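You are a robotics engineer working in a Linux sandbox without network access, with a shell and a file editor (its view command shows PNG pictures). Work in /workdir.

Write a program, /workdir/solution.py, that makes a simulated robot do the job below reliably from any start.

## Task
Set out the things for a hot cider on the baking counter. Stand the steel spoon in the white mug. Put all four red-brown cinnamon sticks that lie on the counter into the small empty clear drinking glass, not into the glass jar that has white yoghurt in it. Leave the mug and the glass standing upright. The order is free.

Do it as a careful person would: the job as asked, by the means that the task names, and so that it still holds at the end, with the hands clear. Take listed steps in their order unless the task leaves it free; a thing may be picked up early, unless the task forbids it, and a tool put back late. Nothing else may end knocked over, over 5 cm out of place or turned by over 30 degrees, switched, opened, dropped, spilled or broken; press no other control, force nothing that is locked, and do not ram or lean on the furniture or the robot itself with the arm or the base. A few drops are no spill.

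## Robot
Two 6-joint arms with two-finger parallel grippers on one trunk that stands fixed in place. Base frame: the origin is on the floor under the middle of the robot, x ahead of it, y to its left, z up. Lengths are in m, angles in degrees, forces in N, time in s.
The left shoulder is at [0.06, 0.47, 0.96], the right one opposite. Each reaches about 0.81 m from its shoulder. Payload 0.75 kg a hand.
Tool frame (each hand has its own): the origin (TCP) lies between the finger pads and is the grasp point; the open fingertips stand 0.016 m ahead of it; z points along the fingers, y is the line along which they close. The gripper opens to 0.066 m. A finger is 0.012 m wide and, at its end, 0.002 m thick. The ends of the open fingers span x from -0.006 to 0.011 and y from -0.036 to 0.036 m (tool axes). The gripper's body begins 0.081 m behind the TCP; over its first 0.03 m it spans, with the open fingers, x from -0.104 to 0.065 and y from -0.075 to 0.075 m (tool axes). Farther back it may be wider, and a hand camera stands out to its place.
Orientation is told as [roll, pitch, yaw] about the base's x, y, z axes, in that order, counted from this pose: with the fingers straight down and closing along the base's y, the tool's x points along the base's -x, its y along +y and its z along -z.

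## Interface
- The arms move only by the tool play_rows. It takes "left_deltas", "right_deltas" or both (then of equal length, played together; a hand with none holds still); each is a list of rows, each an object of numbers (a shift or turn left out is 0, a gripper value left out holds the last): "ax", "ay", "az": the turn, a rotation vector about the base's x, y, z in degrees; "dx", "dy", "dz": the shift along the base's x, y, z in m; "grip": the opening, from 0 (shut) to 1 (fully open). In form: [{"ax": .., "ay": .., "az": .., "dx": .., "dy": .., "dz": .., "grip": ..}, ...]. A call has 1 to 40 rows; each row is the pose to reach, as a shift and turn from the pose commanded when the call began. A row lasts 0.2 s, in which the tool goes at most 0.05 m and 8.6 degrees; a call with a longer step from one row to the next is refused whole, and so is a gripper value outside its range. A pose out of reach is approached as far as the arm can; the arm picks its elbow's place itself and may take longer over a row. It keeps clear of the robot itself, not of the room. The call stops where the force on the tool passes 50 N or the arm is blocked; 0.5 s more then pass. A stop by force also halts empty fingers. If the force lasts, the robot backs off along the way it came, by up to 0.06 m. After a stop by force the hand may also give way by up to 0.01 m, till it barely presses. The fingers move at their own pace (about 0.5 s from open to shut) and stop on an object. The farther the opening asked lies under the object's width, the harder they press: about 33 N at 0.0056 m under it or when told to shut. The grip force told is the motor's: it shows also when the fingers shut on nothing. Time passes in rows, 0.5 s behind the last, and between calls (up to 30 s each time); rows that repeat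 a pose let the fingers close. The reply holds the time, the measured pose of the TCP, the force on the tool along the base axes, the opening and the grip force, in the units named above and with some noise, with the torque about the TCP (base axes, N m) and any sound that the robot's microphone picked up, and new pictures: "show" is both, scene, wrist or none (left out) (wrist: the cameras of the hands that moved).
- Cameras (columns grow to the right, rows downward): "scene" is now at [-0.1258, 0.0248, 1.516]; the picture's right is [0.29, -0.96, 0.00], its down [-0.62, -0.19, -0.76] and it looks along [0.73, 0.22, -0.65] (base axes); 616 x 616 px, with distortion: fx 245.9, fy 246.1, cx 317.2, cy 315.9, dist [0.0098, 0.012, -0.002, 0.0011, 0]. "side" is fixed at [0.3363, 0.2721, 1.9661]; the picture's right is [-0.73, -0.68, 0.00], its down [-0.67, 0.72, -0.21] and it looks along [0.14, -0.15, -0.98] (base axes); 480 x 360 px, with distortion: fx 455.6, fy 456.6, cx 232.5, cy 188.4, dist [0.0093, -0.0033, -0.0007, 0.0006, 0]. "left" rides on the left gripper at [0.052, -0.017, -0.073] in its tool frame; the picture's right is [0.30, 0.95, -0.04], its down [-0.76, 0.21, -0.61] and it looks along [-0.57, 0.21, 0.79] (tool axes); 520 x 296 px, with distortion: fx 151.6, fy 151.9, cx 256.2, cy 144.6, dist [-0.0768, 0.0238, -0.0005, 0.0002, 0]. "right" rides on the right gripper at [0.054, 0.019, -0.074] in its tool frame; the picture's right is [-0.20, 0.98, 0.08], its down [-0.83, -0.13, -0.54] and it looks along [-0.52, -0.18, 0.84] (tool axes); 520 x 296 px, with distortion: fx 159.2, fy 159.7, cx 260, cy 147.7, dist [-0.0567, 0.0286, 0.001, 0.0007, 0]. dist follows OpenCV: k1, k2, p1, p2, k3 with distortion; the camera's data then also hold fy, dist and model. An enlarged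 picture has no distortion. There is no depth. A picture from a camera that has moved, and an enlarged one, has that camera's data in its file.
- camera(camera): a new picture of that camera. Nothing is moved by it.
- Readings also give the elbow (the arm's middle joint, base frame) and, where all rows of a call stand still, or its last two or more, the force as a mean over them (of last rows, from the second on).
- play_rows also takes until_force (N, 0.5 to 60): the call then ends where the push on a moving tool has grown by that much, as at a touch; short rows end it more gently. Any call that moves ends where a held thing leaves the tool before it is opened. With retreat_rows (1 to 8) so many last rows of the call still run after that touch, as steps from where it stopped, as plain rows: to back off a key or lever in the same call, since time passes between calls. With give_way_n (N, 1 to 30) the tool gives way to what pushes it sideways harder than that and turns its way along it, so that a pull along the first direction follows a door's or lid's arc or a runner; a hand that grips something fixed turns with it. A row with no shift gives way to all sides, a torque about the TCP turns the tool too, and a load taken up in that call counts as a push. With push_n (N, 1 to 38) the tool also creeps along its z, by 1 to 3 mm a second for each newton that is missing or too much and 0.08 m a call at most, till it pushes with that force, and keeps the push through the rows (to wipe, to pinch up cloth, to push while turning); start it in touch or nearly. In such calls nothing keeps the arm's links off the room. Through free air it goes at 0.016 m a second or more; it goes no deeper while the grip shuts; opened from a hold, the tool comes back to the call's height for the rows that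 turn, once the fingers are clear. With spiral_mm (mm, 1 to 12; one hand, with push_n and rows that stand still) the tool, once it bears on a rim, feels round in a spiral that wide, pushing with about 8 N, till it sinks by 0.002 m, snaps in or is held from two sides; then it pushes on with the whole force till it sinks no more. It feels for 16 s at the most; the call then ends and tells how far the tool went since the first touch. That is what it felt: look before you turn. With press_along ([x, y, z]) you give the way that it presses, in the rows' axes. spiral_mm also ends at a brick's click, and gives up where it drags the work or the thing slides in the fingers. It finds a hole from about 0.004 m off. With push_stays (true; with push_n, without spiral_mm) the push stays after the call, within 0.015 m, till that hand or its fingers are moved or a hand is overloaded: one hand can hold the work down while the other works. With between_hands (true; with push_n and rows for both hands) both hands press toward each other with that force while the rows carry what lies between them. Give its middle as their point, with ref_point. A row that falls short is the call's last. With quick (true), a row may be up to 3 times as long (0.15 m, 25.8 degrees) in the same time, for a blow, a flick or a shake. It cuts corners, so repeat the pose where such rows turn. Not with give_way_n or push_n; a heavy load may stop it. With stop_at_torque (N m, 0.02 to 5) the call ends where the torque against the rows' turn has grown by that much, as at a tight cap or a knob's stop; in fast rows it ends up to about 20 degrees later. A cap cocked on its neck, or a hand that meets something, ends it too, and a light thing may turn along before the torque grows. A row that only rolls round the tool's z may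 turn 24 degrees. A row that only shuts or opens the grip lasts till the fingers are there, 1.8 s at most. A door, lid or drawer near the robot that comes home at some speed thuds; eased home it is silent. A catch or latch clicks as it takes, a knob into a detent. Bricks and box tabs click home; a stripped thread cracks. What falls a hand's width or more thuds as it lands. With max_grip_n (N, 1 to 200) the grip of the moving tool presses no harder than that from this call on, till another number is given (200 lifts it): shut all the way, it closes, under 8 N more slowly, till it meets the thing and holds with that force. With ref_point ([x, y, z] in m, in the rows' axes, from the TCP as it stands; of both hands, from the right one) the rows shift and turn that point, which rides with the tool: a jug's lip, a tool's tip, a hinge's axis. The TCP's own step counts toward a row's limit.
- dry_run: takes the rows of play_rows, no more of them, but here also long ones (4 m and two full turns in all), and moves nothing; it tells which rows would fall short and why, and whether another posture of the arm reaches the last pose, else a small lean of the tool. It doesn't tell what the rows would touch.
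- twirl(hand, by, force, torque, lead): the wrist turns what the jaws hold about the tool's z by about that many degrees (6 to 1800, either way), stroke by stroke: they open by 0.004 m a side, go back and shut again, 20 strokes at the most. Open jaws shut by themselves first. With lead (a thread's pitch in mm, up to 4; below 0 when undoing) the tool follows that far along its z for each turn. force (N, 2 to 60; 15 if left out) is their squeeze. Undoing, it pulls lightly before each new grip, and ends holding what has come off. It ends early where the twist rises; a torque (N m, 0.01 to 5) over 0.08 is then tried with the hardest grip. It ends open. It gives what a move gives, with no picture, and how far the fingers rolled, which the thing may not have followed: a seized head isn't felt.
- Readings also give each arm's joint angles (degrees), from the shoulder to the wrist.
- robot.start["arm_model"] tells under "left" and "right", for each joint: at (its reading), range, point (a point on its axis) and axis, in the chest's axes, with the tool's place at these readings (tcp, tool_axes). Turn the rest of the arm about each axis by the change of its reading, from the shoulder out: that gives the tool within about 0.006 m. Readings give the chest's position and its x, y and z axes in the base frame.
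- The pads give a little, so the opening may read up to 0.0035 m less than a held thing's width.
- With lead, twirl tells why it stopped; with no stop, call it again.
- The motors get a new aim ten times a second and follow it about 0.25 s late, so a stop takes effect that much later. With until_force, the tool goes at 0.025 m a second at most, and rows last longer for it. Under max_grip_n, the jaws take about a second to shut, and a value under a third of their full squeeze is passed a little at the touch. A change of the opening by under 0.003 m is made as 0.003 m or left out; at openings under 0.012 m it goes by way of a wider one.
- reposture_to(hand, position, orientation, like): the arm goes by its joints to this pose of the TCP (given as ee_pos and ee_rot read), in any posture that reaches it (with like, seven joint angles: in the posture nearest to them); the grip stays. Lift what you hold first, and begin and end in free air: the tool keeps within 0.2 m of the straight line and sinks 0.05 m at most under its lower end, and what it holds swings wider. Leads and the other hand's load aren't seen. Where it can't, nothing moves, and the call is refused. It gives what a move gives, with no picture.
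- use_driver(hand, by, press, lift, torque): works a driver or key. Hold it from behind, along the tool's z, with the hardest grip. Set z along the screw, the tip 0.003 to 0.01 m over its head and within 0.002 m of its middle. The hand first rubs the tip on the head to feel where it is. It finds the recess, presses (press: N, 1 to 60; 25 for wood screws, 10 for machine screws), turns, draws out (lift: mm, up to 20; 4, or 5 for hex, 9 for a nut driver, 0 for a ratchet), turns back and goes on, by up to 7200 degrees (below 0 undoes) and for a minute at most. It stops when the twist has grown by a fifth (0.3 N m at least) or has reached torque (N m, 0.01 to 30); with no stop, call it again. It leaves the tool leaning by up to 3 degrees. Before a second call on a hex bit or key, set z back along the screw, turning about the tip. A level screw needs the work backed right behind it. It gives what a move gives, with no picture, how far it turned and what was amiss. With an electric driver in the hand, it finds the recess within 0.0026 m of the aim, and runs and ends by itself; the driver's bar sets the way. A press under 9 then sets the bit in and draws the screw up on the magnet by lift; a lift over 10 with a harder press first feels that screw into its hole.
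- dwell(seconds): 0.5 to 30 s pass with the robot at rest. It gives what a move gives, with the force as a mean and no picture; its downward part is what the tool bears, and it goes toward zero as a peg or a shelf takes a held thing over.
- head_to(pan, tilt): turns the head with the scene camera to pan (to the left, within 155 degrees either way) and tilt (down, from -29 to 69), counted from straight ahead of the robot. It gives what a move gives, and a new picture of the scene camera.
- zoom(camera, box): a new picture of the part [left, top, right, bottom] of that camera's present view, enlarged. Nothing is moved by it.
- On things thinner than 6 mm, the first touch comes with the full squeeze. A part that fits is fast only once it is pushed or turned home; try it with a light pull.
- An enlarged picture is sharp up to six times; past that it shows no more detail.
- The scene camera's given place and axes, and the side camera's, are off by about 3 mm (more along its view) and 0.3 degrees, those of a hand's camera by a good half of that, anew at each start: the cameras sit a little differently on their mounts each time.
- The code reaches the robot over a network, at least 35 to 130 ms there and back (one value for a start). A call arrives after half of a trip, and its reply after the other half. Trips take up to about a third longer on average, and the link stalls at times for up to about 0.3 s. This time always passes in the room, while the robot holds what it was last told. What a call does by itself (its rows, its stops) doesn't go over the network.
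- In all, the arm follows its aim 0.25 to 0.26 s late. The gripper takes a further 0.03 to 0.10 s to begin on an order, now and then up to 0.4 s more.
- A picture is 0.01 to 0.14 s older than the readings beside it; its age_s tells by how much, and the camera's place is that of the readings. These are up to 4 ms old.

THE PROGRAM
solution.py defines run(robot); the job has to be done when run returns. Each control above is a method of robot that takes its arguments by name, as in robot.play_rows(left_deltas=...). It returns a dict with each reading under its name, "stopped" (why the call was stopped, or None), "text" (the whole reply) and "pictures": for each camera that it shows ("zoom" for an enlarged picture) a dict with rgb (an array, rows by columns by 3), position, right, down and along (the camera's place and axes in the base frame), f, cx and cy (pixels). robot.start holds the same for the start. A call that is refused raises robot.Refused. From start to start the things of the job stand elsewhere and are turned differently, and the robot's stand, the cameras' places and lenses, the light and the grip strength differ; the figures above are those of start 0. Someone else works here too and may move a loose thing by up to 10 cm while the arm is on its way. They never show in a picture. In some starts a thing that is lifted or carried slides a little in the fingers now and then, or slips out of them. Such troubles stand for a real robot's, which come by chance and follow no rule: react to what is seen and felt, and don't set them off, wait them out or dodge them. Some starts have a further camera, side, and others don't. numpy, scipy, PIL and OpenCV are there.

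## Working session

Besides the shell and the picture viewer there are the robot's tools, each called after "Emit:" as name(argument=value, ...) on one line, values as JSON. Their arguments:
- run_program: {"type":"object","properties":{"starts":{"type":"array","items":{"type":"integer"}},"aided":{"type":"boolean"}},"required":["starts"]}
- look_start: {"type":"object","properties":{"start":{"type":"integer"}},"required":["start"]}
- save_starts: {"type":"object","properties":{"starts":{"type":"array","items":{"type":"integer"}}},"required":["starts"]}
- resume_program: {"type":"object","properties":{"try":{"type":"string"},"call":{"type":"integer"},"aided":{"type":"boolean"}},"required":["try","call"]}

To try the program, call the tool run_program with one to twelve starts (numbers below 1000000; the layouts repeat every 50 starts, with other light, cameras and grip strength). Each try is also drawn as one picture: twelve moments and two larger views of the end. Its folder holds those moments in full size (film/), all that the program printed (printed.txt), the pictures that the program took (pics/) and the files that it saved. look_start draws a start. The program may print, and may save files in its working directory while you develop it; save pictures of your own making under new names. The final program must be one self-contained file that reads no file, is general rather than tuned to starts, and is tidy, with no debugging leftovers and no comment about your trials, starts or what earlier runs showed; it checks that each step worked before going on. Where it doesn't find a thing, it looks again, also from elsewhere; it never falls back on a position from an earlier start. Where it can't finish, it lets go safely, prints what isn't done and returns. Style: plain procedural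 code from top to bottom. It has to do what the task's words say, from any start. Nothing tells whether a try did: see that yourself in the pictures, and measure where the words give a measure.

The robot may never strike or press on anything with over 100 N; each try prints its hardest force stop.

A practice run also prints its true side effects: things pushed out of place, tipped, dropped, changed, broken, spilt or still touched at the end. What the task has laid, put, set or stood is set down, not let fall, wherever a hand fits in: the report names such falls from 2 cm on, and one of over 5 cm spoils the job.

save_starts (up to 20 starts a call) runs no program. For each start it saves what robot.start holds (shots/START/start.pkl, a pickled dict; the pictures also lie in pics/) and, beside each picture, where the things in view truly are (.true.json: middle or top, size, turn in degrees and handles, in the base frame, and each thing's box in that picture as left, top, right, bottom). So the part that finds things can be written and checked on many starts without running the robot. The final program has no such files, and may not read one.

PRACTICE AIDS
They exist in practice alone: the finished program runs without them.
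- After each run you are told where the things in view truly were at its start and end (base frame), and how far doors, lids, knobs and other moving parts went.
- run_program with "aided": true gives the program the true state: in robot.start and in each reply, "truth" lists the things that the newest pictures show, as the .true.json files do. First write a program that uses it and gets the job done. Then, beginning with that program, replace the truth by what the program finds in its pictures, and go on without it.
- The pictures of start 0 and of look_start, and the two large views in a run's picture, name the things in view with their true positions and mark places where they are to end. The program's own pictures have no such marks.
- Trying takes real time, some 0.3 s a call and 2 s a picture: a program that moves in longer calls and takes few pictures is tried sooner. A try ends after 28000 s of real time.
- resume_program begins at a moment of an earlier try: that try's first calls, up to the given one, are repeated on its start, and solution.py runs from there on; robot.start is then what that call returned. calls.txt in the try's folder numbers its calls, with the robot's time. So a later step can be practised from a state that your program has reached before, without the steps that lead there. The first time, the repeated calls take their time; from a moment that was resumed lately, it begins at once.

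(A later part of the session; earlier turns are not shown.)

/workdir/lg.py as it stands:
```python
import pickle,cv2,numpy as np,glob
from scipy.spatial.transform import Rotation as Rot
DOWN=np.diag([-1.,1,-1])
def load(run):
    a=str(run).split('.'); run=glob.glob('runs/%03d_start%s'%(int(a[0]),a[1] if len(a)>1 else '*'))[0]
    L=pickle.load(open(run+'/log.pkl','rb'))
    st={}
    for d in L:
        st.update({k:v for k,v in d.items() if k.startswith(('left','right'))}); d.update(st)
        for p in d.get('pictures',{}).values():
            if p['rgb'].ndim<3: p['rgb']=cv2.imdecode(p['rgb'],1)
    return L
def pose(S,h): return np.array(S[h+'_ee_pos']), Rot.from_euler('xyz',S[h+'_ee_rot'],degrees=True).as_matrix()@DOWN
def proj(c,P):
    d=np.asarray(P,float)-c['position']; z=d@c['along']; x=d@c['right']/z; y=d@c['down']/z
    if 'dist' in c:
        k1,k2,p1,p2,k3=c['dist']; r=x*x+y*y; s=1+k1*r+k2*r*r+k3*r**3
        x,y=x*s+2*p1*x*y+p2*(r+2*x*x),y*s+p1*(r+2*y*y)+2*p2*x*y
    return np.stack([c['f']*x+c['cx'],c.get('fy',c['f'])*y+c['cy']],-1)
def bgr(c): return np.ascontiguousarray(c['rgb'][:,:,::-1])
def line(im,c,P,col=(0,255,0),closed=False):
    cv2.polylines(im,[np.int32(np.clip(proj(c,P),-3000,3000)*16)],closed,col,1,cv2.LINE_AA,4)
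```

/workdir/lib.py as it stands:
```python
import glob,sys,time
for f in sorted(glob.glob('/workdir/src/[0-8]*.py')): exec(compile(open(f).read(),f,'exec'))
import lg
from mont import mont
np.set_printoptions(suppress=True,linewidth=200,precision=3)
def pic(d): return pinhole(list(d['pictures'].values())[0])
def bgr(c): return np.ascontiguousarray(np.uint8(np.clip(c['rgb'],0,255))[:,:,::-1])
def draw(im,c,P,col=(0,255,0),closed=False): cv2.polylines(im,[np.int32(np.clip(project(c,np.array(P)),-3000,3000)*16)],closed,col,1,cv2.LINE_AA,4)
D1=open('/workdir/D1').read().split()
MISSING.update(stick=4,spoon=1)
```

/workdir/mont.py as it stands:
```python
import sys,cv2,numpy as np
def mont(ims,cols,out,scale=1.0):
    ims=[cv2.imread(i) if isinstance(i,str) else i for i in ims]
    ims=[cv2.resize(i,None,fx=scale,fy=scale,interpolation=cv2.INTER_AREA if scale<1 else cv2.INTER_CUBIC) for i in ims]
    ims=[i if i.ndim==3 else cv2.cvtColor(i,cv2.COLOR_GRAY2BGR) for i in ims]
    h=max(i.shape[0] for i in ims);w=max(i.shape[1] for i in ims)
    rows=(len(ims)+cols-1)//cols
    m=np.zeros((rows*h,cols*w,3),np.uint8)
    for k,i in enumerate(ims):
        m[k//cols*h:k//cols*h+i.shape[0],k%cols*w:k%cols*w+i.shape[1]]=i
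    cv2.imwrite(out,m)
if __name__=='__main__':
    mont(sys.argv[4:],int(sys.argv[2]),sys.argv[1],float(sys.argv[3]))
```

Emit:
run_program(starts=[20,21,22,23,24,25,26,27,28,29])

```text
start 20: the program did not end by itself; ended at 149 s after 97 calls; force stops 0; side effects: none; picture: runs/017_start20/film.png
truly, at the start (base frame, m): spoon middle [0.453, -0.196, 0.904], turned -83.0 degrees; mug middle [0.611, -0.098, 0.952], turned -13.0 degrees; cinnamon stick middle [0.485, 0.135, 0.905], turned 148.0 degrees; glass middle [0.631, -0.011, 0.942], turned 163.0 degrees; cinnamon stick middle [0.604, 0.2, 0.905], turned -157.0 degrees; cinnamon stick middle [0.513, 0.229, 0.905], turned 124.0 degrees; cinnamon stick middle [0.512, 0.038, 0.905], turned 122.0 degrees; apple ring middle [0.535, -0.385, 0.915], turned 66.0 degrees; fruit dryer dial middle [0.66, -0.53, 1.103], turned to 0.0 degrees (shut 0.0, open 90.0); apple ring middle [0.567, -0.313, 0.915], turned 66.0 degrees; apple board middle [0.567, -0.313, 0.906], turned -114.0 degrees; fruit dryer door middle [0.654, -0.625, 0.989], turned to 0.0 degrees (shut 0.0, open 110.0); apple ring middle [0.599, -0.241, 0.915], turned 66.0 degrees
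truly, at the end (base frame, m): spoon middle [0.453, -0.196, 0.904], turned -83.0 degrees; mug middle [0.611, -0.098, 0.952], turned -13.0 degrees; cinnamon stick middle [0.626, -0.001, 0.943], turned 89.0 degrees; glass middle [0.631, -0.011, 0.942], turned 163.0 degrees; cinnamon stick middle [0.604, 0.2, 0.905], turned -157.0 degrees; cinnamon stick middle [0.513, 0.229, 0.905], turned 124.0 degrees; cinnamon stick middle [0.644, -0.007, 0.943], turned -135.0 degrees; apple ring middle [0.535, -0.385, 0.915], turned 66.0 degrees; fruit dryer dial middle [0.66, -0.53, 1.103], turned to 0.0 degrees (shut 0.0, open 90.0)
truly, parts that move: fruit dryer dial turns from 0 (shut) to 90 (open) degrees: 0 at the start, 0 to 0 on the way, 0 at the end; fruit dryer door turns from 0 (shut) to 110 (open) degrees: 0 at the start, 0 to 0 on the way, 0 at the end; top pan drawer slides from 0 (shut) to 418 (open) mm: 32.6 at the start, 32.6 to 32.6 on the way, 32.6 at the end; yoghurt maker dial turns from 0 (shut) to 90 (open) degrees: 0 at the start, 0 to 0 on the way, 0 at the end; blender whisk turns from 0 (shut) to 360 (open) degrees: -0 at the start, -0 to -0 on the way, -0 at the end; yoghurt maker door turns from 0 (shut) to 110 (open) degrees: 0 at the start, 0 to 0 on the way, 0 at the end; blender dial turns from 0 (shut) to 70 (open) degrees: 0 at the start, 0 to 0 on the way, 0 at the end

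start 21: the program ran to its end; ended at 341 s after 225 calls; force stops 0; side effects: none; picture: runs/017_start21/film.png
truly, at the start (base frame, m): spoon middle [0.343, -0.062, 0.905], turned -100.0 degrees; mug middle [0.539, -0.024, 0.95], turned 5.0 degrees; cinnamon stick middle [0.395, 0.194, 0.906], turned -31.0 degrees; glass middle [0.452, 0.052, 0.949], turned 123.0 degrees; cinnamon stick middle [0.402, 0.247, 0.906], turned 154.0 degrees; cinnamon stick middle [0.365, 0.327, 0.906], turned -127.0 degrees; cinnamon stick middle [0.4, 0.027, 0.906], turned -80.0 degrees; fruit dryer dial middle [0.574, -0.484, 1.104], turned to 0.0 degrees (shut 0.0, open 90.0); apple ring middle [0.408, -0.341, 0.918], turned 64.0 degrees; fruit dryer door middle [0.576, -0.579, 0.99], turned to 0.0 degrees (shut 0.0, open 110.0); apple ring middle [0.441, -0.274, 0.918], turned 64.0 degrees; apple board middle [0.441, -0.274, 0.907], turned -116.0 degrees; mate tea bottle middle [0.609, 0.318, 1.024], turned -148.0 degrees; pastry brush middle [0.363, 0.489, 0.906], turned -74.0 degrees; apple ring middle [0.475, -0.207, 0.918], turned 64.0 degrees; blender dial middle [0.625, 0.21, 0.941], turned to 0.0 degrees (shut 0.0, open 70.0)
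truly, at the end (base frame, m): spoon middle [0.543, -0.027, 0.985], turned -174.0 degrees; mug middle [0.539, -0.024, 0.95], turned 5.0 degrees; cinnamon stick middle [0.434, 0.054, 0.947], turned -40.0 degrees; glass middle [0.452, 0.052, 0.949], turned 123.0 degrees; cinnamon stick middle [0.455, 0.068, 0.947], turned 157.0 degrees; cinnamon stick middle [0.449, 0.05, 0.943], turned -92.0 degrees; cinnamon stick middle [0.467, 0.049, 0.947], turned 80.0 degrees; pastry brush middle [0.363, 0.489, 0.906], turned -74.0 degrees; fruit dryer dial middle [0.574, -0.484, 1.104], turned to 0.0 degrees (shut 0.0, open 90.0); apple ring middle [0.408, -0.341, 0.918], turned 64.0 degrees; apple ring middle [0.441, -0.274, 0.918], turned 64.0 degrees; apple board middle [0.441, -0.274, 0.907], turned -116.0 degrees; fruit dryer door middle [0.576, -0.579, 0.99], turned to 0.0 degrees (shut 0.0, open 110.0); oil dish middle [0.555, 0.422, 0.919], turned 144.0 degrees; flour bowl middle [0.561, 0.577, 0.926], turned 109.0 degrees; mate tea bottle middle [0.609, 0.318, 1.024], turned -148.0 degrees
truly, parts that move: fruit dryer dial turns from 0 (shut) to 90 (open) degrees: 0 at the start, 0 to 0 on the way, 0 at the end; fruit dryer door turns from 0 (shut) to 110 (open) degrees: 0 at the start, 0 to 0 on the way, 0 at the end; blender dial turns from 0 (shut) to 70 (open) degrees: 0 at the start, 0 to 0 on the way, 0 at the end; top dryer tray slides from 0 (shut) to 160 (open) mm: 0 at the start, 0 to 0 on the way, 0 at the end; blender whisk turns from 0 (shut) to 360 (open) degrees: -0 at the start, -0 to -0 on the way, -0 at the end; top pan drawer slides from 0 (shut) to 418 (open) mm: 0 at the start, 0 to 0 on the way, 0 at the end; yoghurt maker dial turns from 0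 (shut) to 90 (open) degrees: 0 at the start, 0 to 0 on the way, 0 at the end; yoghurt maker door turns from 0 (shut) to 110 (open) degrees: 0 at the start, 0 to 0 on the way, 0 at the end

start 22: the program ran to its end; ended at 339 s after 223 calls; force stops 0; side effects: none; picture: runs/017_start22/film.png
truly, at the start (base frame, m): spoon middle [0.348, -0.202, 0.903], turned 93.0 degrees; mug middle [0.563, -0.143, 0.951], turned 165.0 degrees; cinnamon stick middle [0.451, -0.011, 0.904], turned -161.0 degrees; glass middle [0.594, 0.182, 0.946], turned -70.0 degrees; cinnamon stick middle [0.432, 0.197, 0.904], turned -94.0 degrees; cinnamon stick middle [0.391, 0.197, 0.904], turned 64.0 degrees; cinnamon stick middle [0.429, -0.145, 0.904], turned 62.0 degrees; apple ring middle [0.46, -0.432, 0.915], turned 83.0 degrees; apple ring middle [0.469, -0.36, 0.915], turned 83.0 degrees; apple board middle [0.469, -0.36, 0.905], turned -97.0 degrees; fruit dryer dial middle [0.613, -0.564, 1.102], turned to 0.0 degrees (shut 0.0, open 90.0); apple ring middle [0.478, -0.289, 0.915], turned 83.0 degrees; fruit dryer door middle [0.618, -0.659, 0.988], turned to 0.0 degrees (shut 0.0, open 110.0); pastry brush middle [0.374, 0.454, 0.905], turned -96.0 degrees; oil dish middle [0.554, 0.325, 0.917], turned 73.0 degrees
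truly, at the end (base frame, m): spoon middle [0.587, -0.13, 0.982], turned -101.0 degrees; mug middle [0.563, -0.142, 0.951], turned 165.0 degrees; cinnamon stick middle [0.581, 0.186, 0.944], turned 103.0 degrees; glass middle [0.594, 0.182, 0.946], turned -70.0 degrees; cinnamon stick middle [0.596, 0.165, 0.943], turned 107.0 degrees; cinnamon stick middle [0.599, 0.193, 0.943], turned -84.0 degrees; cinnamon stick middle [0.609, 0.184, 0.944], turned -100.0 degrees; pastry brush middle [0.374, 0.454, 0.905], turned -96.0 degrees; apple ring middle [0.46, -0.432, 0.915], turned 83.0 degrees; flour bowl middle [0.482, 0.543, 0.925], turned 133.0 degrees; fruit dryer dial middle [0.613, -0.564, 1.102], turned to 0.0 degrees (shut 0.0, open 90.0); apple ring middle [0.469, -0.36, 0.915], turned 83.0 degrees; apple board middle [0.469, -0.36, 0.905], turned -97.0 degrees; apple ring middle [0.478, -0.289, 0.915], turned 83.0 degrees; rice bowl middle [0.47, 0.714, 0.93], turned 93.0 degrees
truly, parts that move: fruit dryer dial turns from 0 (shut) to 90 (open) degrees: 0 at the start, 0 to 0 on the way, 0 at the end; fruit dryer door turns from 0 (shut) to 110 (open) degrees: 0 at the start, 0 to 0 on the way, 0 at the end; blender dial turns from 0 (shut) to 70 (open) degrees: 0 at the start, 0 to 0 on the way, 0 at the end; top pan drawer slides from 0 (shut) to 418 (open) mm: 43.4 at the start, 43.4 to 43.4 on the way, 43.4 at the end; blender whisk turns from 0 (shut) to 360 (open) degrees: -0 at the start, -0 to -0 on the way, -0 at the end; grain mill crank turns from 0 (shut) to 360 (open) degrees: 0 at the start, 0 to 0 on the way, 0 at the end; yoghurt maker dial turns from 0 (shut) to 90 (open) degrees: 0 at the start, 0 to 0 on the way, 0 at the end; yoghurt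 maker door turns from 0 (shut) to 110 (open) degrees: 0 at the start, 0 to 0 on the way, 0 at the end

start 23: the program ran to its end; ended at 345 s after 232 calls; force stops 0; side effects: none; picture: runs/017_start23/film.png
truly, at the start (base frame, m): spoon middle [0.41, -0.34, 0.902], turned -99.0 degrees; mug middle [0.583, -0.299, 0.95], turned -92.0 degrees; cinnamon stick middle [0.431, -0.143, 0.902], turned 41.0 degrees; glass middle [0.633, -0.104, 0.945], turned 165.0 degrees; cinnamon stick middle [0.533, -0.092, 0.902], turned 56.0 degrees; cinnamon stick middle [0.444, 0.026, 0.902], turned 124.0 degrees; cinnamon stick middle [0.536, -0.219, 0.902], turned -121.0 degrees; sugar bowl middle [0.605, 0.608, 0.928], turned 116.0 degrees; rice bowl middle [0.651, 0.473, 0.928], turned 104.0 degrees
truly, at the end (base frame, m): spoon middle [0.569, -0.289, 0.98], turned 11.0 degrees; mug middle [0.584, -0.305, 0.95], turned -92.0 degrees; cinnamon stick middle [0.621, -0.106, 0.941], turned 5.0 degrees; glass middle [0.633, -0.104, 0.945], turned 165.0 degrees; cinnamon stick middle [0.63, -0.092, 0.941], turned 10.0 degrees; cinnamon stick middle [0.646, -0.115, 0.941], turned 71.0 degrees; cinnamon stick middle [0.635, -0.108, 0.941], turned 24.0 degrees; apple ring middle [0.487, -0.522, 0.913], turned 114.0 degrees; apple ring middle [0.519, -0.593, 0.913], turned 114.0 degrees; apple board middle [0.519, -0.593, 0.903], turned -66.0 degrees
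truly, parts that move: top pan drawer slides from 0 (shut) to 418 (open) mm: 65.2 at the start, 65.2 to 65.2 on the way, 65.2 at the end; blender dial turns from 0 (shut) to 70 (open) degrees: 0 at the start, 0 to 0 on the way, 0 at the end; yoghurt maker dial turns from 0 (shut) to 90 (open) degrees: 0 at the start, 0 to 0 on the way, 0 at the end; yoghurt maker door turns from 0 (shut) to 110 (open) degrees: 0 at the start, 0 to 0 on the way, 0 at the end; blender whisk turns from 0 (shut) to 360 (open) degrees: -0 at the start, -0 to -0 on the way, -0 at the end

start 24: the program ran to its end; ended at 274 s after 184 calls; force stops 0; side effects: none; picture: runs/017_start24/film.png
truly, at the start (base frame, m): spoon middle [0.46, -0.057, 0.902], turned -92.0 degrees; mug middle [0.646, 0.024, 0.948], turned -5.0 degrees; cinnamon stick middle [0.459, 0.246, 0.902], turned -80.0 degrees; glass middle [0.639, 0.315, 0.946], turned 130.0 degrees; cinnamon stick middle [0.542, 0.207, 0.902], turned -44.0 degrees; cinnamon stick middle [0.49, 0.339, 0.902], turned -163.0 degrees; cinnamon stick middle [0.587, 0.112, 0.902], turned -33.0 degrees; pastry brush middle [0.491, 0.485, 0.903], turned -53.0 degrees; apple ring middle [0.606, -0.296, 0.914], turned 98.0 degrees; fruit dryer dial middle [0.733, -0.401, 1.101], turned to 0.0 degrees (shut 0.0, open 90.0)
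truly, at the end (base frame, m): spoon middle [0.603, 0.032, 0.98], turned -16.0 degrees; mug middle [0.646, 0.024, 0.948], turned -5.0 degrees; cinnamon stick middle [0.64, 0.305, 0.94], turned 140.0 degrees; glass middle [0.638, 0.315, 0.946], turned 129.0 degrees; cinnamon stick middle [0.621, 0.31, 0.94], turned -12.0 degrees; cinnamon stick middle [0.651, 0.319, 0.941], turned 48.0 degrees; cinnamon stick middle [0.63, 0.33, 0.94], turned 28.0 degrees; pastry brush middle [0.491, 0.485, 0.903], turned -53.0 degrees
truly, parts that move: fruit dryer dial turns from 0 (shut) to 90 (open) degrees: 0 at the start, 0 to 0 on the way, 0 at the end; blender dial turns from 0 (shut) to 70 (open) degrees: 0 at the start, 0 to 0 on the way, 0 at the end; blender whisk turns from 0 (shut) to 360 (open) degrees: -0 at the start, -0 to -0 on the way, -0 at the end; top pan drawer slides from 0 (shut) to 418 (open) mm: 0 at the start, 0 to 0 on the way, 0 at the end; yoghurt maker dial turns from 0 (shut) to 90 (open) degrees: 0 at the start, 0 to 0 on the way, 0 at the end; yoghurt maker door turns from 0 (shut) to 110 (open) degrees: 0 at the start, 0 to 0 on the way, 0 at the end

start 25: the program ran to its end; ended at 308 s after 199 calls; force stops 0; side effects: none; picture: runs/017_start25/film.png
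truly, at the start (base frame, m): spoon middle [0.36, -0.194, 0.896], turned 84.0 degrees; mug middle [0.558, -0.109, 0.939], turned 9.0 degrees; cinnamon stick middle [0.361, 0.059, 0.897], turned -89.0 degrees; glass middle [0.564, 0.042, 0.937], turned -161.0 degrees; cinnamon stick middle [0.421, 0.129, 0.897], turned 156.0 degrees; cinnamon stick middle [0.436, 0.002, 0.897], turned -137.0 degrees; cinnamon stick middle [0.442, -0.093, 0.897], turned 37.0 degrees; apple ring middle [0.45, -0.238, 0.908], turned 89.0 degrees; apple ring middle [0.45, -0.309, 0.908], turned 89.0 degrees; apple board middle [0.45, -0.309, 0.898], turned -91.0 degrees; yoghurt maker dial middle [0.631, -0.132, 1.065], turned to 0.0 degrees (shut 0.0, open 90.0); oil dish middle [0.5, 0.288, 0.909], turned 51.0 degrees; apple ring middle [0.449, -0.381, 0.908], turned 89.0 degrees; pastry brush middle [0.391, 0.407, 0.897], turned -104.0 degrees; yoghurt maker door middle [0.631, -0.188, 0.966], turned to 0.0 degrees (shut 0.0, open 110.0); blender dial middle [0.642, 0.123, 0.932], turned to 0.0 degrees (shut 0.0, open 70.0)
truly, at the end (base frame, m): spoon middle [0.564, -0.114, 0.974], turned -175.0 degrees; mug middle [0.56, -0.109, 0.939], turned 9.0 degrees; cinnamon stick middle [0.549, 0.046, 0.935], turned 170.0 degrees; glass middle [0.564, 0.042, 0.937], turned -162.0 degrees; cinnamon stick middle [0.579, 0.038, 0.935], turned -32.0 degrees; cinnamon stick middle [0.565, 0.043, 0.931], turned 32.0 degrees; cinnamon stick middle [0.558, 0.053, 0.935], turned 38.0 degrees; fruit dryer dial middle [0.568, -0.57, 1.095], turned to 0.0 degrees (shut 0.0, open 90.0); pastry brush middle [0.391, 0.407, 0.897], turned -104.0 degrees; apple ring middle [0.449, -0.381, 0.908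], turned 89.0 degrees; apple ring middle [0.45, -0.309, 0.908], turned 89.0 degrees; apple board middle [0.45, -0.309, 0.898], turned -91.0 degrees; rice bowl middle [0.476, 0.672, 0.922], turned 62.0 degrees; fruit dryer door middle [0.568, -0.665, 0.981], turned to 0.0 degrees (shut 0.0, open 110.0); oil dish middle [0.5, 0.288, 0.909], turned 51.0 degrees; apple ring middle [0.45, -0.238, 0.908], turned 89.0 degrees
truly, parts that move: yoghurt maker dial turns from 0 (shut) to 90 (open) degrees: 0 at the start, 0 to 0 on the way, -0 at the end; yoghurt maker door turns from 0 (shut) to 110 (open) degrees: 0 at the start, 0 to 0 on the way, 0 at the end; blender dial turns from 0 (shut) to 70 (open) degrees: 0 at the start, 0 to 0 on the way, 0 at the end; fruit dryer dial turns from 0 (shut) to 90 (open) degrees: 0 at the start, 0 to 0 on the way, 0 at the end; fruit dryer door turns from 0 (shut) to 110 (open) degrees: 0 at the start, 0 to 0 on the way, 0 at the end; blender whisk turns from 0 (shut) to 360 (open) degrees: -0 at the start, -0 to -0 on the way, -0 at the end; top pan drawer slides from 0 (shut) to 418 (open) mm: 0 at the start, 0 to 0 on the way, 0 at the end

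start 26: the program did not end by itself; ended at 192 s after 120 calls; force stops 0; side effects: cinnamon is still touched; picture: runs/017_start26/film.png
truly, at the start (base frame, m): spoon middle [0.372, -0.14, 0.907], turned -76.0 degrees; mug middle [0.539, -0.039, 0.953], turned 98.0 degrees; cinnamon stick middle [0.405, 0.045, 0.907], turned -112.0 degrees; glass middle [0.475, 0.203, 0.946], turned 1.0 degrees; cinnamon stick middle [0.391, 0.139, 0.907], turned -44.0 degrees; cinnamon stick middle [0.404, 0.246, 0.907], turned -77.0 degrees; cinnamon stick middle [0.477, 0.051, 0.907], turned -87.0 degrees; apple ring middle [0.488, -0.369, 0.918], turned 49.0 degrees; fruit dryer dial middle [0.634, -0.5, 1.106], turned to 0.0 degrees (shut 0.0, open 90.0); pastry brush middle [0.354, 0.395, 0.908], turned -92.0 degrees; oil dish middle [0.494, 0.36, 0.922], turned 47.0 degrees; apple ring middle [0.538, -0.313, 0.918], turned 49.0 degrees; apple board middle [0.538, -0.313, 0.908], turned -131.0 degrees; fruit dryer door middle [0.644, -0.595, 0.991], turned to 0.0 degrees (shut 0.0, open 110.0); blender dial middle [0.628, 0.197, 0.943], turned to 0.0 degrees (shut 0.0, open 70.0); blender lid middle [0.722, 0.199, 1.191], turned -86.0 degrees
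truly, at the end (base frame, m): spoon middle [0.372, -0.14, 0.907], turned -76.0 degrees; mug middle [0.539, -0.039, 0.953], turned 98.0 degrees; cinnamon stick middle [0.483, 0.209, 0.944], turned 45.0 degrees; glass middle [0.475, 0.203, 0.946], turned 1.0 degrees; cinnamon stick middle [0.475, 0.201, 0.94], turned 117.0 degrees; cinnamon stick middle [0.391, 0.24, 0.956], turned 15.0 degrees; cinnamon stick middle [0.477, 0.051, 0.907], turned -87.0 degrees; pastry brush middle [0.354, 0.395, 0.908], turned -92.0 degrees; oil dish middle [0.494, 0.36, 0.922], turned 47.0 degrees; blender dial middle [0.628, 0.197, 0.943], turned to 0.0 degrees (shut 0.0, open 70.0); peaches tin middle [0.618, 0.403, 0.958], turned 143.0 degrees; flour bowl middle [0.454, 0.54, 0.928], turned 140.0 degrees; blender middle [0.719, 0.198, 0.95], turned -86.0 degrees; pot lid middle [0.484, 0.15, 0.65], turned -135.0 degrees; blender whisk middle [0.722, 0.199, 1.005], turned to -0.0 degrees (shut 0.0, open 360.0); blender jug middle [0.724, 0.174, 1.083], turned -86.0 degrees
truly, parts that move: fruit dryer dial turns from 0 (shut) to 90 (open) degrees: 0 at the start, 0 to 0 on the way, 0 at the end; fruit dryer door turns from 0 (shut) to 110 (open) degrees: 0 at the start, 0 to 0 on the way, 0 at the end; blender dial turns from 0 (shut) to 70 (open) degrees: 0 at the start, 0 to 0 on the way, 0 at the end; top pan drawer slides from 0 (shut) to 418 (open) mm: 35.8 at the start, 35.8 to 35.8 on the way, 35.8 at the end; blender whisk turns from 0 (shut) to 360 (open) degrees: -0 at the start, -0 to -0 on the way, -0 at the end; yoghurt maker dial turns from 0 (shut) to 90 (open) degrees: 0 at the start, 0 to 0 on the way, 0 at the end; yoghurt maker door turns from 0 (shut) to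 110 (open) degrees: 0 at the start, 0 to 0 on the way, 0 at the end

start 27: the program ran to its end; ended at 353 s after 226 calls; force stops 0; side effects: none; picture: runs/017_start27/film.png
truly, at the start (base frame, m): spoon middle [0.328, -0.057, 0.897], turned 92.0 degrees; mug middle [0.482, 0.062, 0.943], turned -153.0 degrees; cinnamon stick middle [0.345, 0.106, 0.898], turned 10.0 degrees; glass middle [0.529, 0.158, 0.938], turned 110.0 degrees; cinnamon stick middle [0.384, 0.187, 0.898], turned 50.0 degrees; cinnamon stick middle [0.356, 0.24, 0.898], turned -162.0 degrees; cinnamon stick middle [0.379, 0.024, 0.898], turned 94.0 degrees; fruit dryer dial middle [0.6, -0.426, 1.095], turned to 0.0 degrees (shut 0.0, open 90.0); apple ring middle [0.404, -0.247, 0.909], turned 70.0 degrees; pastry brush middle [0.331, 0.514, 0.898], turned -120.0 degrees; blender lid middle [0.667, 0.275, 1.181], turned -84.0 degrees; fruit dryer door middle [0.613, -0.52, 0.981], turned to 0.0 degrees (shut 0.0, open 110.0); blender dial middle [0.573, 0.27, 0.932], turned to 0.0 degrees (shut 0.0, open 70.0); oil dish middle [0.436, 0.512, 0.911], turned 107.0 degrees; blender jug middle [0.67, 0.25, 1.073], turned -84.0 degrees; blender whisk middle [0.667, 0.275, 0.995], turned to -0.0 degrees (shut 0.0, open 360.0)
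truly, at the end (base frame, m): spoon middle [0.523, 0.068, 0.975], turned 170.0 degrees; mug middle [0.483, 0.062, 0.943], turned -153.0 degrees; cinnamon stick middle [0.543, 0.157, 0.938], turned 175.0 degrees; glass middle [0.529, 0.158, 0.938], turned 110.0 degrees; cinnamon stick middle [0.532, 0.165, 0.938], turned 165.0 degrees; cinnamon stick middle [0.533, 0.144, 0.938], turned -18.0 degrees; cinnamon stick middle [0.524, 0.154, 0.938], turned -15.0 degrees; pastry brush middle [0.331, 0.514, 0.898], turned -120.0 degrees; oil dish middle [0.436, 0.512, 0.911], turned 107.0 degrees; fruit dryer dial middle [0.6, -0.426, 1.095], turned to 0.0 degrees (shut 0.0, open 90.0); flour bowl middle [0.468, 0.648, 0.918], turned 141.0 degrees; apple ring middle [0.404, -0.247, 0.909], turned 70.0 degrees; fruit dryer door middle [0.613, -0.52, 0.981], turned to 0.0 degrees (shut 0.0, open 110.0); rice bowl middle [0.33, 0.804, 0.923], turned 66.0 degrees
truly, parts that move: fruit dryer dial turns from 0 (shut) to 90 (open) degrees: 0 at the start, 0 to 0 on the way, 0 at the end; fruit dryer door turns from 0 (shut) to 110 (open) degrees: 0 at the start, 0 to 0 on the way, 0 at the end; blender dial turns from 0 (shut) to 70 (open) degrees: 0 at the start, 0 to 0 on the way, 0 at the end; blender whisk turns from 0 (shut) to 360 (open) degrees: -0 at the start, -0 to -0 on the way, -0 at the end; top pan drawer slides from 0 (shut) to 418 (open) mm: 0 at the start, 0 to 0 on the way, 0 at the end; yoghurt maker dial turns from 0 (shut) to 90 (open) degrees: 0 at the start, 0 to 0 on the way, 0 at the end; yoghurt maker door turns from 0 (shut) to 110 (open) degrees: 0 at the start, 0 to 0 on the way, 0 at the end

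start 28: the program ran to its end; ended at 390 s after 252 calls; force stops 0; side effects: juice glass was pushed out of place; picture: runs/017_start28/film.png
truly, at the start (base frame, m): spoon middle [0.347, -0.25, 0.902], turned 101.0 degrees; mug middle [0.539, -0.091, 0.948], turned -95.0 degrees; cinnamon stick middle [0.337, 0.071, 0.903], turned -127.0 degrees; glass middle [0.507, 0.104, 0.941], turned -153.0 degrees; cinnamon stick middle [0.438, 0.141, 0.903], turned -122.0 degrees; cinnamon stick middle [0.342, 0.158, 0.903], turned -118.0 degrees; cinnamon stick middle [0.338, -0.116, 0.903], turned 159.0 degrees; cactus middle [0.464, -0.509, 0.978], turned 62.0 degrees; fruit dryer dial middle [0.578, -0.531, 1.1], turned to 0.0 degrees (shut 0.0, open 90.0); pastry brush middle [0.352, 0.358, 0.903], turned -80.0 degrees; apple ring middle [0.458, -0.373, 0.913], turned 66.0 degrees; oil dish middle [0.464, 0.344, 0.915], turned 82.0 degrees; flour bowl middle [0.513, 0.522, 0.923], turned 93.0 degrees; rice bowl middle [0.428, 0.682, 0.928], turned 62.0 degrees; apple ring middle [0.489, -0.304, 0.913], turned 66.0 degrees; apple board middle [0.489, -0.304, 0.903], turned -114.0 degrees
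truly, at the end (base frame, m): spoon middle [0.561, -0.071, 0.981], turned 174.0 degrees; mug middle [0.539, -0.091, 0.948], turned -95.0 degrees; cinnamon stick middle [0.4, 0.101, 0.943], turned -111.0 degrees; glass middle [0.384, 0.11, 0.941], turned -147.0 degrees; cinnamon stick middle [0.394, 0.121, 0.943], turned -32.0 degrees; cinnamon stick middle [0.379, 0.095, 0.943], turned -33.0 degrees; cinnamon stick middle [0.383, 0.109, 0.938], turned -161.0 degrees; cactus middle [0.464, -0.509, 0.978], turned 62.0 degrees; fruit dryer dial middle [0.578, -0.531, 1.1], turned to 0.0 degrees (shut 0.0, open 90.0); pastry brush middle [0.352, 0.358, 0.903], turned -80.0 degrees; apple ring middle [0.458, -0.373, 0.913], turned 66.0 degrees; oil dish middle [0.464, 0.344, 0.915], turned 82.0 degrees; flour bowl middle [0.513, 0.522, 0.923], turned 93.0 degrees; rice bowl middle [0.428, 0.682, 0.928], turned 62.0 degrees; apple ring middle [0.489, -0.304, 0.913], turned 66.0 degrees; apple board middle [0.489, -0.304, 0.903], turned -114.0 degrees
truly, parts that move: fruit dryer dial turns from 0 (shut) to 90 (open) degrees: 0 at the start, 0 to 0 on the way, 0 at the end; fruit dryer door turns from 0 (shut) to 110 (open) degrees: 0 at the start, 0 to 0 on the way, 0 at the end; yoghurt maker door turns from 0 (shut) to 110 (open) degrees: 0 at the start, 0 to 0 on the way, 0 at the end; yoghurt maker dial turns from 0 (shut) to 90 (open) degrees: 0 at the start, 0 to 0 on the way, 0 at the end; top pan drawer slides from 0 (shut) to 418 (open) mm: 0 at the start, 0 to 0 on the way, 0 at the end; blender dial turns from 0 (shut) to 70 (open) degrees: 0 at the start, 0 to 0 on the way, 0 at the end; blender whisk turns from 0 (shut) to 360 (open) degrees: -0 at the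 start, -0 to -0 on the way, -0 at the end

start 29: the program ran to its end; ended at 343 s after 223 calls; force stops 0; side effects: none; picture: runs/017_start29/film.png
truly, at the start (base frame, m): spoon middle [0.413, -0.286, 0.906], turned 85.0 degrees; mug middle [0.582, -0.193, 0.956], turned -116.0 degrees; cinnamon stick middle [0.432, -0.036, 0.907], turned -99.0 degrees; glass middle [0.551, -0.044, 0.946], turned -126.0 degrees; cinnamon stick middle [0.491, 0.03, 0.907], turned -86.0 degrees; cinnamon stick middle [0.461, 0.167, 0.907], turned 34.0 degrees; cinnamon stick middle [0.452, -0.107, 0.907], turned -8.0 degrees; pastry brush middle [0.485, 0.344, 0.908], turned -87.0 degrees; flour bowl middle [0.602, 0.441, 0.927], turned 84.0 degrees; apple ring middle [0.518, -0.379, 0.918], turned 98.0 degrees; yoghurt maker dial middle [0.699, -0.205, 1.075], turned to 0.0 degrees (shut 0.0, open 90.0); rice bowl middle [0.608, 0.596, 0.932], turned 64.0 degrees
truly, at the end (base frame, m): spoon middle [0.614, -0.167, 0.994], turned -169.0 degrees; mug middle [0.583, -0.193, 0.956], turned -117.0 degrees; cinnamon stick middle [0.554, -0.061, 0.948], turned 41.0 degrees; glass middle [0.55, -0.045, 0.946], turned -126.0 degrees; cinnamon stick middle [0.536, -0.059, 0.949], turned -27.0 degrees; cinnamon stick middle [0.562, -0.049, 0.948], turned 173.0 degrees; cinnamon stick middle [0.56, -0.032, 0.948], turned -167.0 degrees; sea salt box middle [0.42, -0.569, 0.977], turned 47.0 degrees; pastry brush middle [0.485, 0.344, 0.908], turned -87.0 degrees; apple ring middle [0.529, -0.452, 0.918], turned 98.0 degrees; apple ring middle [0.518, -0.379, 0.918], turned 98.0 degrees; apple board middle [0.529, -0.452, 0.908], turned -82.0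 degrees; fruit dryer dial middle [0.618, -0.64, 1.105], turned to 0.0 degrees (shut 0.0, open 90.0); apple ring middle [0.539, -0.524, 0.918], turned 98.0 degrees
truly, parts that move: yoghurt maker dial turns from 0 (shut) to 90 (open) degrees: 0 at the start, 0 to 0 on the way, 0 at the end; fruit dryer dial turns from 0 (shut) to 90 (open) degrees: 0 at the start, 0 to 0 on the way, 0 at the end; yoghurt maker door turns from 0 (shut) to 110 (open) degrees: 0 at the start, 0 to 0 on the way, 0 at the end; top pan drawer slides from 0 (shut) to 418 (open) mm: 0 at the start, 0 to 0 on the way, 0 at the end; blender dial turns from 0 (shut) to 70 (open) degrees: 0 at the start, 0 to 0 on the way, 0 at the end; blender whisk turns from 0 (shut) to 360 (open) degrees: -0 at the start, -0 to -0 on the way, -0 at the end
```

```bash
cd /workdir && python3 sm.py 17.21 17.22 17.23 17.24 17.25 17.27 17.28 17.29; cat runs/017*/printed.txt
```

```text
17.21 226 
 10 S4/1 l c1 st t45 s0 f0.78 f0.76 g9.9/13 take+ p1 v0.81 v0.66 put+
 47 S3/1 ch l c2 st t45 s12 f0.85 f0.79 g10.4/8 take+ p1 v0.76 v0.64 put+
 83 S2/1 ch l c2 st t45 s12 f0.81 f0.77 g9.7/14 take+ p1 v0.76 v0.65 put+
 119 S1/1 ch l c8 st t45 s12 f0.86 f0.85 g9.9/13 take+ p1 v0.75 v0.72 put+
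 155 S0/1 ch - cinf r c3 sp t5 s10 f0.81 f0.83 g9.5/34 STOP164(stopped in row) take-
 173 S0/1 r c4 sp t5 s0 f0.80 f- g0.0/26 take-
 195 S0/1 r c0 sp t25 s0 f0.80 f0.83 g9.7/33 take+ p-0 put+
 225 S0/0 ch - cinf
17.22 224 
 10 S4/1 l c1 st t45 s0 f0.80 f0.83 g9.5/14 take+ p1 v0.72 v0.69 put+
 46 S3/1 ch l c2 st t45 s-12 f0.80 f0.75 g9.2/17 take+ p1 v0.67 v0.69 put+
 83 S2/1 ch l c2 st t45 s-12 f0.77 f0.76 g9.5/14 take+ p1 v0.57 v0.70 put+
 119 S1/1 ch Rr c4 st t13 s0 f0.70 f0.72 g9.5/14 take+ lay-
 145 S1/1 l c1 st t45 s0 f0.84 f0.82 g9.5/18 take+ p1 v0.65 v0.70 put+
 180 S0/1 ch - cinf r c0 sp t15 s0 f0.66 f- take-
 194 S0/1 r c0 sp t15 s0 f0.72 f0.76 g10.2/33 take+ p0 put+
 223 S0/0 ch - cinf
17.23 233 
 10 S4/1 r c4 st t38 s-12 f0.74 f0.69 g9.8/12 take+ p2 v0.63 v0.70 put+
 48 S3/1 ch r c5 st t38 s-24 f0.57 f0.53 g9.5/18 take+ p2 v0.66 v0.65 put+
 84 S2/1 ch r c5 st t38 s-24 f0.60 f- take-
 98 S2/1 r c3 st t38 s0 f0.81 f0.82 g9.5/17 take+ p2 v0.65 v0.72 put+
 135 S1/1 ch Rr c28 st t0 s28 f0.68 f0.68 g9.5/18 take+ lay-
 163 S1/1 r c2 st t45 s0 f0.68 f0.62 g9.5/15 take+ p2 v0.61 v0.67 put+
 202 S0/1 ch - cinf r c2 sp t25 s10 f0.92 f0.92 g10.1/32 take+ p-0 put+
 232 S0/0 ch - cinf
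17.24 185 
 10 S4/1 l c2 st t45 s0 f0.73 f0.87 g9.2/12 take+ p2 v0.73 v0.75 put+
 47 S3/1 ch l c2 st t45 s0 f0.80 f0.91 g8.9/13 take+ p2 v0.62 v0.73 put+
 83 S2/1 ch l c2 st t45 s-12 f0.82 f0.83 g9.2/9 take+ p2 v0.70 v0.70 put+
 118 S1/1 ch l c3 st t38 s0 f0.89 f0.86 g9.2/11 take+ p2 v0.65 v0.71 put+
 155 S0/1 ch - cinf l c6 sp t35 s10 f0.62 f0.64 g10.2/22 take+ p0 put+
 184 S0/0 ch - cinf
17.25 200 
 10 S4/1 l c2 st t45 s0 f0.78 f0.73 g9.2/15 take+ p1 v0.77 v0.61 put+
 49 S3/1 ch l c1 st t45 s0 f0.85 f- take-
 62 S3/1 r c3 st t38 s-12 f0.68 f0.61 g9.5/12 take+ p2 v0.68 v0.75 put+
 100 S2/1 ch r c3 st t45 s-12 f0.54 f0.55 g9.2/17 take+ p2 v0.65 v0.76 put+
 135 S1/1 ch r c6 st t38 s-24 f0.66 f0.73 g9.2/16 take+ p2 v0.66 v0.76 put+
 172 S0/1 ch - cinf r c5 sp t15 s0 f0.73 f0.67 g9.5/33 take+ p1 put+
 199 S0/0 ch - cinf
17.27 227 
 10 S4/1 l c1 st t45 s0 f0.83 f- take-
 23 S4/1 l c1 st t45 s0 f0.81 f0.78 g10.3/11 take+ p1 v0.78 v0.65 put+
 60 S3/1 ch l c1 st t45 s0 f0.84 f0.77 g10.2/12 take+ p1 v0.77 v0.65 put+
 97 S2/1 ch l c1 st t45 s0 f0.82 f0.82 g10.2/12 take+ p1 v0.76 v0.66 put+
 134 S1/1 ch l c4 st t45 s12 f0.88 f0.88 g10.2/12 take+ p1 v0.74 v0.61 put+
 170 S0/1 ch - cinf Rl c4 sp t-13 s0 f0.81 f0.86 g7.2/27 take+ lay-
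 199 S0/1 l c0 sp t25 s0 f0.82 f0.81 g9.9/27 take+ p-0 put+
 226 S0/0 ch - cinf
17.28 253 
 10 S4/1 l c1 st t45 s0 f0.85 f0.77 g9.8/11 take+ p1 v0.78 v0.61 put+
 47 S4/1 ch l c1 st t45 s-12 f0.85 f0.82 g10.1/9 take+ p1 v0.74 v0.62 put+
 84 S3/1 ch l c1 st t45 s0 f0.81 f0.78 g10.3/9 take+ p1 v0.72 v0.62 put+
 121 S2/1 ch l c1 st t45 s0 f0.74 f0.72 g9.6/14 take+ p1 v0.72 v0.13 put+
 159 S1/1 ch l c23 st t30 s24 f0.89 f0.84 g0.0/26 take-
 183 S1/1 l c3 st t38 s0 f0.85 f0.73 g9.4/14 take+ p1 v0.67 v0.62 put+
 222 S0/1 ch - cinf r c0 sp t25 s0 f0.71 f0.74 g9.8/33 take+ p-0 put+
 252 S0/0 ch - cinf
17.29 224 
 10 S4/1 r c1 st t45 s0 f0.82 f0.81 g10.6/10 take+ p1 v0.64 v0.62 put+
 46 S3/1 ch l c1 st t45 s0 f0.84 f- take-
 59 S3/1 l c1 st t45 s0 f0.87 f0.88 g10.6/10 take+ p1 v0.65 v0.60 put+
 96 S2/1 ch l c1 st t45 s0 f0.90 f0.86 g10.7/9 take+ p1 v0.64 v0.63 put+
 132 S1/1 ch l c1 st t45 s0 f0.88 f0.88 g10.6/11 take+ p1 v0.63 v0.61 put+
 168 S0/1 ch - cinf Rr c5 sp t0 s0 f0.93 f0.92 g8.0/23 take+ lay-
 194 S0/1 r c1 sp t15 s0 f0.91 f0.91 g10.7/23 take+ p0 put+
 223 S0/0 ch - cinf
```

```bash
cd /workdir && cat show.py; grep -E "survey|refind_glass|seems_moved|plan_spots|STOP|SOUND" runs/017_start28/trace.txt | sed -E 's/kind=//g; s/centre=//g; s/length=[0-9.]+ //g' | cut -c1-520
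```

```text
import sys,re
from lg import *
from mont import mont
# show.py out cols scale regex runs...
ims=[]
for r in sys.argv[5:]:
    for i,d in enumerate(load(r)):
        if re.search(sys.argv[4],'%s#%d#'%(d['tag'],i)):
            for c in d['pictures'].values():
                im=bgr(c); cv2.putText(im,f"{r}:{i} {d['tag']}",(4,16),0,0.55,(0,255,255),1); ims.append(im)
mont(ims,int(sys.argv[2]),sys.argv[1],float(sys.argv[3]))
10 survey {glass={glass (0.5104,0.104,0.9) size=(0.0332,0.0861) score=0.7829} mug={mug (0.5438,-0.0713,0.9) size=(0.0411,0.1018) score=0.638} stick=[{stick (0.3416,-0.115,0.9) yaw=158.7 score=0.8872} {stick (0.3465,0.1592,0.9) yaw=61.57 score=0.8608} {stick (0.3413,0.0717,0.9) yaw=52.59 score=0.8468} {stick (0.4423,0.1423,0.9) yaw=57.75 score=0.8426}] spoon=[{spoon (0.3512,-0.2499,0.9) yaw=101.4 score=0.9222}]}
25 refind_glass {glass (0.5101,0.1042,0.9) size=(0.0332,0.0861) score=0.7769203}
25 plan_spots [(0.5191,0.1122,0.9855) (0.5191,0.0962,0.9855) (0.5051,0.1002,0.9885)]
28 seems_moved False
37 refind_glass {glass (0.5095,0.1038,0.9) size=(0.0332,0.0861) score=0.60948634}
47 survey {glass={glass (0.5113,0.1044,0.9) size=(0.0332,0.0861) score=0.657} mug={mug (0.5438,-0.0713,0.9) size=(0.0411,0.1018) score=0.6376} stick=[{stick (0.3466,0.1593,0.9) yaw=61.77 score=0.8594} {stick (0.3412,0.0715,0.9) yaw=52.73 score=0.85} {stick (0.4423,0.1423,0.9) yaw=57.78 score=0.8404} {stick (0.518,-0.608,0.9) yaw=154.4 score=0.577}] spoon=[{spoon (0.3512,-0.2499,0.9) yaw=101.4 score=0.9196}]}
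62 refind_glass {glass (0.5099,0.1039,0.9) size=(0.0332,0.0861) score=0.7350997}
62 plan_spots [(0.515,0.0939,0.9888) (0.505,0.1039,0.9858) (0.527,0.0939,1.004)]
65 seems_moved False
74 refind_glass {glass (0.5094,0.1035,0.9) size=(0.0332,0.0861) score=0.6171332}
84 survey {glass={glass (0.5113,0.1045,0.9) size=(0.0332,0.0861) score=0.6541} mug={mug (0.5438,-0.0713,0.9) size=(0.0411,0.1018) score=0.6359} stick=[{stick (0.3466,0.1593,0.9) yaw=61.7 score=0.8578} {stick (0.4423,0.1423,0.9) yaw=57.77 score=0.8418} {stick (0.518,-0.608,0.9) yaw=154.4 score=0.5848}] spoon=[{spoon (0.3512,-0.25,0.9) yaw=101.4 score=0.9205}]}
98 refind_glass {glass (0.5099,0.1036,0.9) size=(0.0332,0.0861) score=0.7242296}
98 plan_spots [(0.503,0.1076,0.9858) (0.503,0.0956,0.9888) (0.505,0.1176,1.001)]
102 seems_moved False
111 refind_glass {glass (0.51,0.1034,0.9) size=(0.0332,0.0861) score=0.617974}
121 survey {glass={glass (0.5113,0.1045,0.9) size=(0.0332,0.0861) score=0.6655} mug={mug (0.5438,-0.0713,0.9) size=(0.0411,0.1018) score=0.6381} stick=[{stick (0.4423,0.1423,0.9) yaw=57.74 score=0.8409} {stick (0.5178,-0.608,0.9) yaw=154.3 score=0.6023}] spoon=[{spoon (0.3512,-0.25,0.9) yaw=101.4 score=0.9197}]}
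135 refind_glass {glass (0.5098,0.1038,0.9) size=(0.0332,0.0861) score=0.72201914}
135 plan_spots [(0.503,0.0958,0.9888) (0.497,0.1058,0.9978) (0.515,0.1238,1.004)]
138 seems_moved False
149 refind_glass {glass (0.5101,0.1166,0.9) size=(0.0332,0.0861) score=0.12941064}
159 survey {glass={glass (0.4384,0.102,0.9) size=(0.0332,0.0861) score=0.639} mug={mug (0.5438,-0.0713,0.9) size=(0.0411,0.1018) score=0.6372} stick=[{stick (0.5546,0.0712,0.9) yaw=-3.487 score=0.8267}] spoon=[{spoon (0.3512,-0.25,0.9) yaw=101.4 score=0.9204}]}
183 survey {glass={glass (0.3876,0.1099,0.9) size=(0.0332,0.0861) score=0.566} mug={mug (0.5438,-0.0713,0.9) size=(0.0411,0.1018) score=0.6408} stick=[{stick (0.5675,0.0803,0.9) yaw=12.75 score=0.837}] spoon=[{spoon (0.3512,-0.25,0.9) yaw=101.4 score=0.921}]}
200 refind_glass {glass (0.387,0.1096,0.9) size=(0.0332,0.0861) score=0.66600883}
200 plan_spots [(0.3971,0.1256,1.003) (0.4071,0.1136,1.003) (0.3851,0.1236,1)]
203 seems_moved False
212 refind_glass {glass (0.3865,0.1093,0.9) size=(0.0332,0.0861) score=0.6179622}
222 survey {glass={glass (0.3876,0.1096,0.9) size=(0.0332,0.0861) score=0.5677} mug={mug (0.5438,-0.0713,0.9) size=(0.0411,0.1018) score=0.6449} stick=[] spoon=[{spoon (0.3511,-0.2499,0.9) yaw=101.4 score=0.9209}]}
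233 plan_spots [(0.543,-0.0713,1.022) (0.527,-0.0713,1.022) (0.559,-0.0713,1.022)]
237 seems_moved False
252 survey {glass={glass (0.3876,0.1096,0.9) size=(0.0332,0.0861) score=0.5702} mug={mug (0.544,-0.0714,0.9) size=(0.0411,0.1018) score=0.6465} stick=[] spoon=[]}
```

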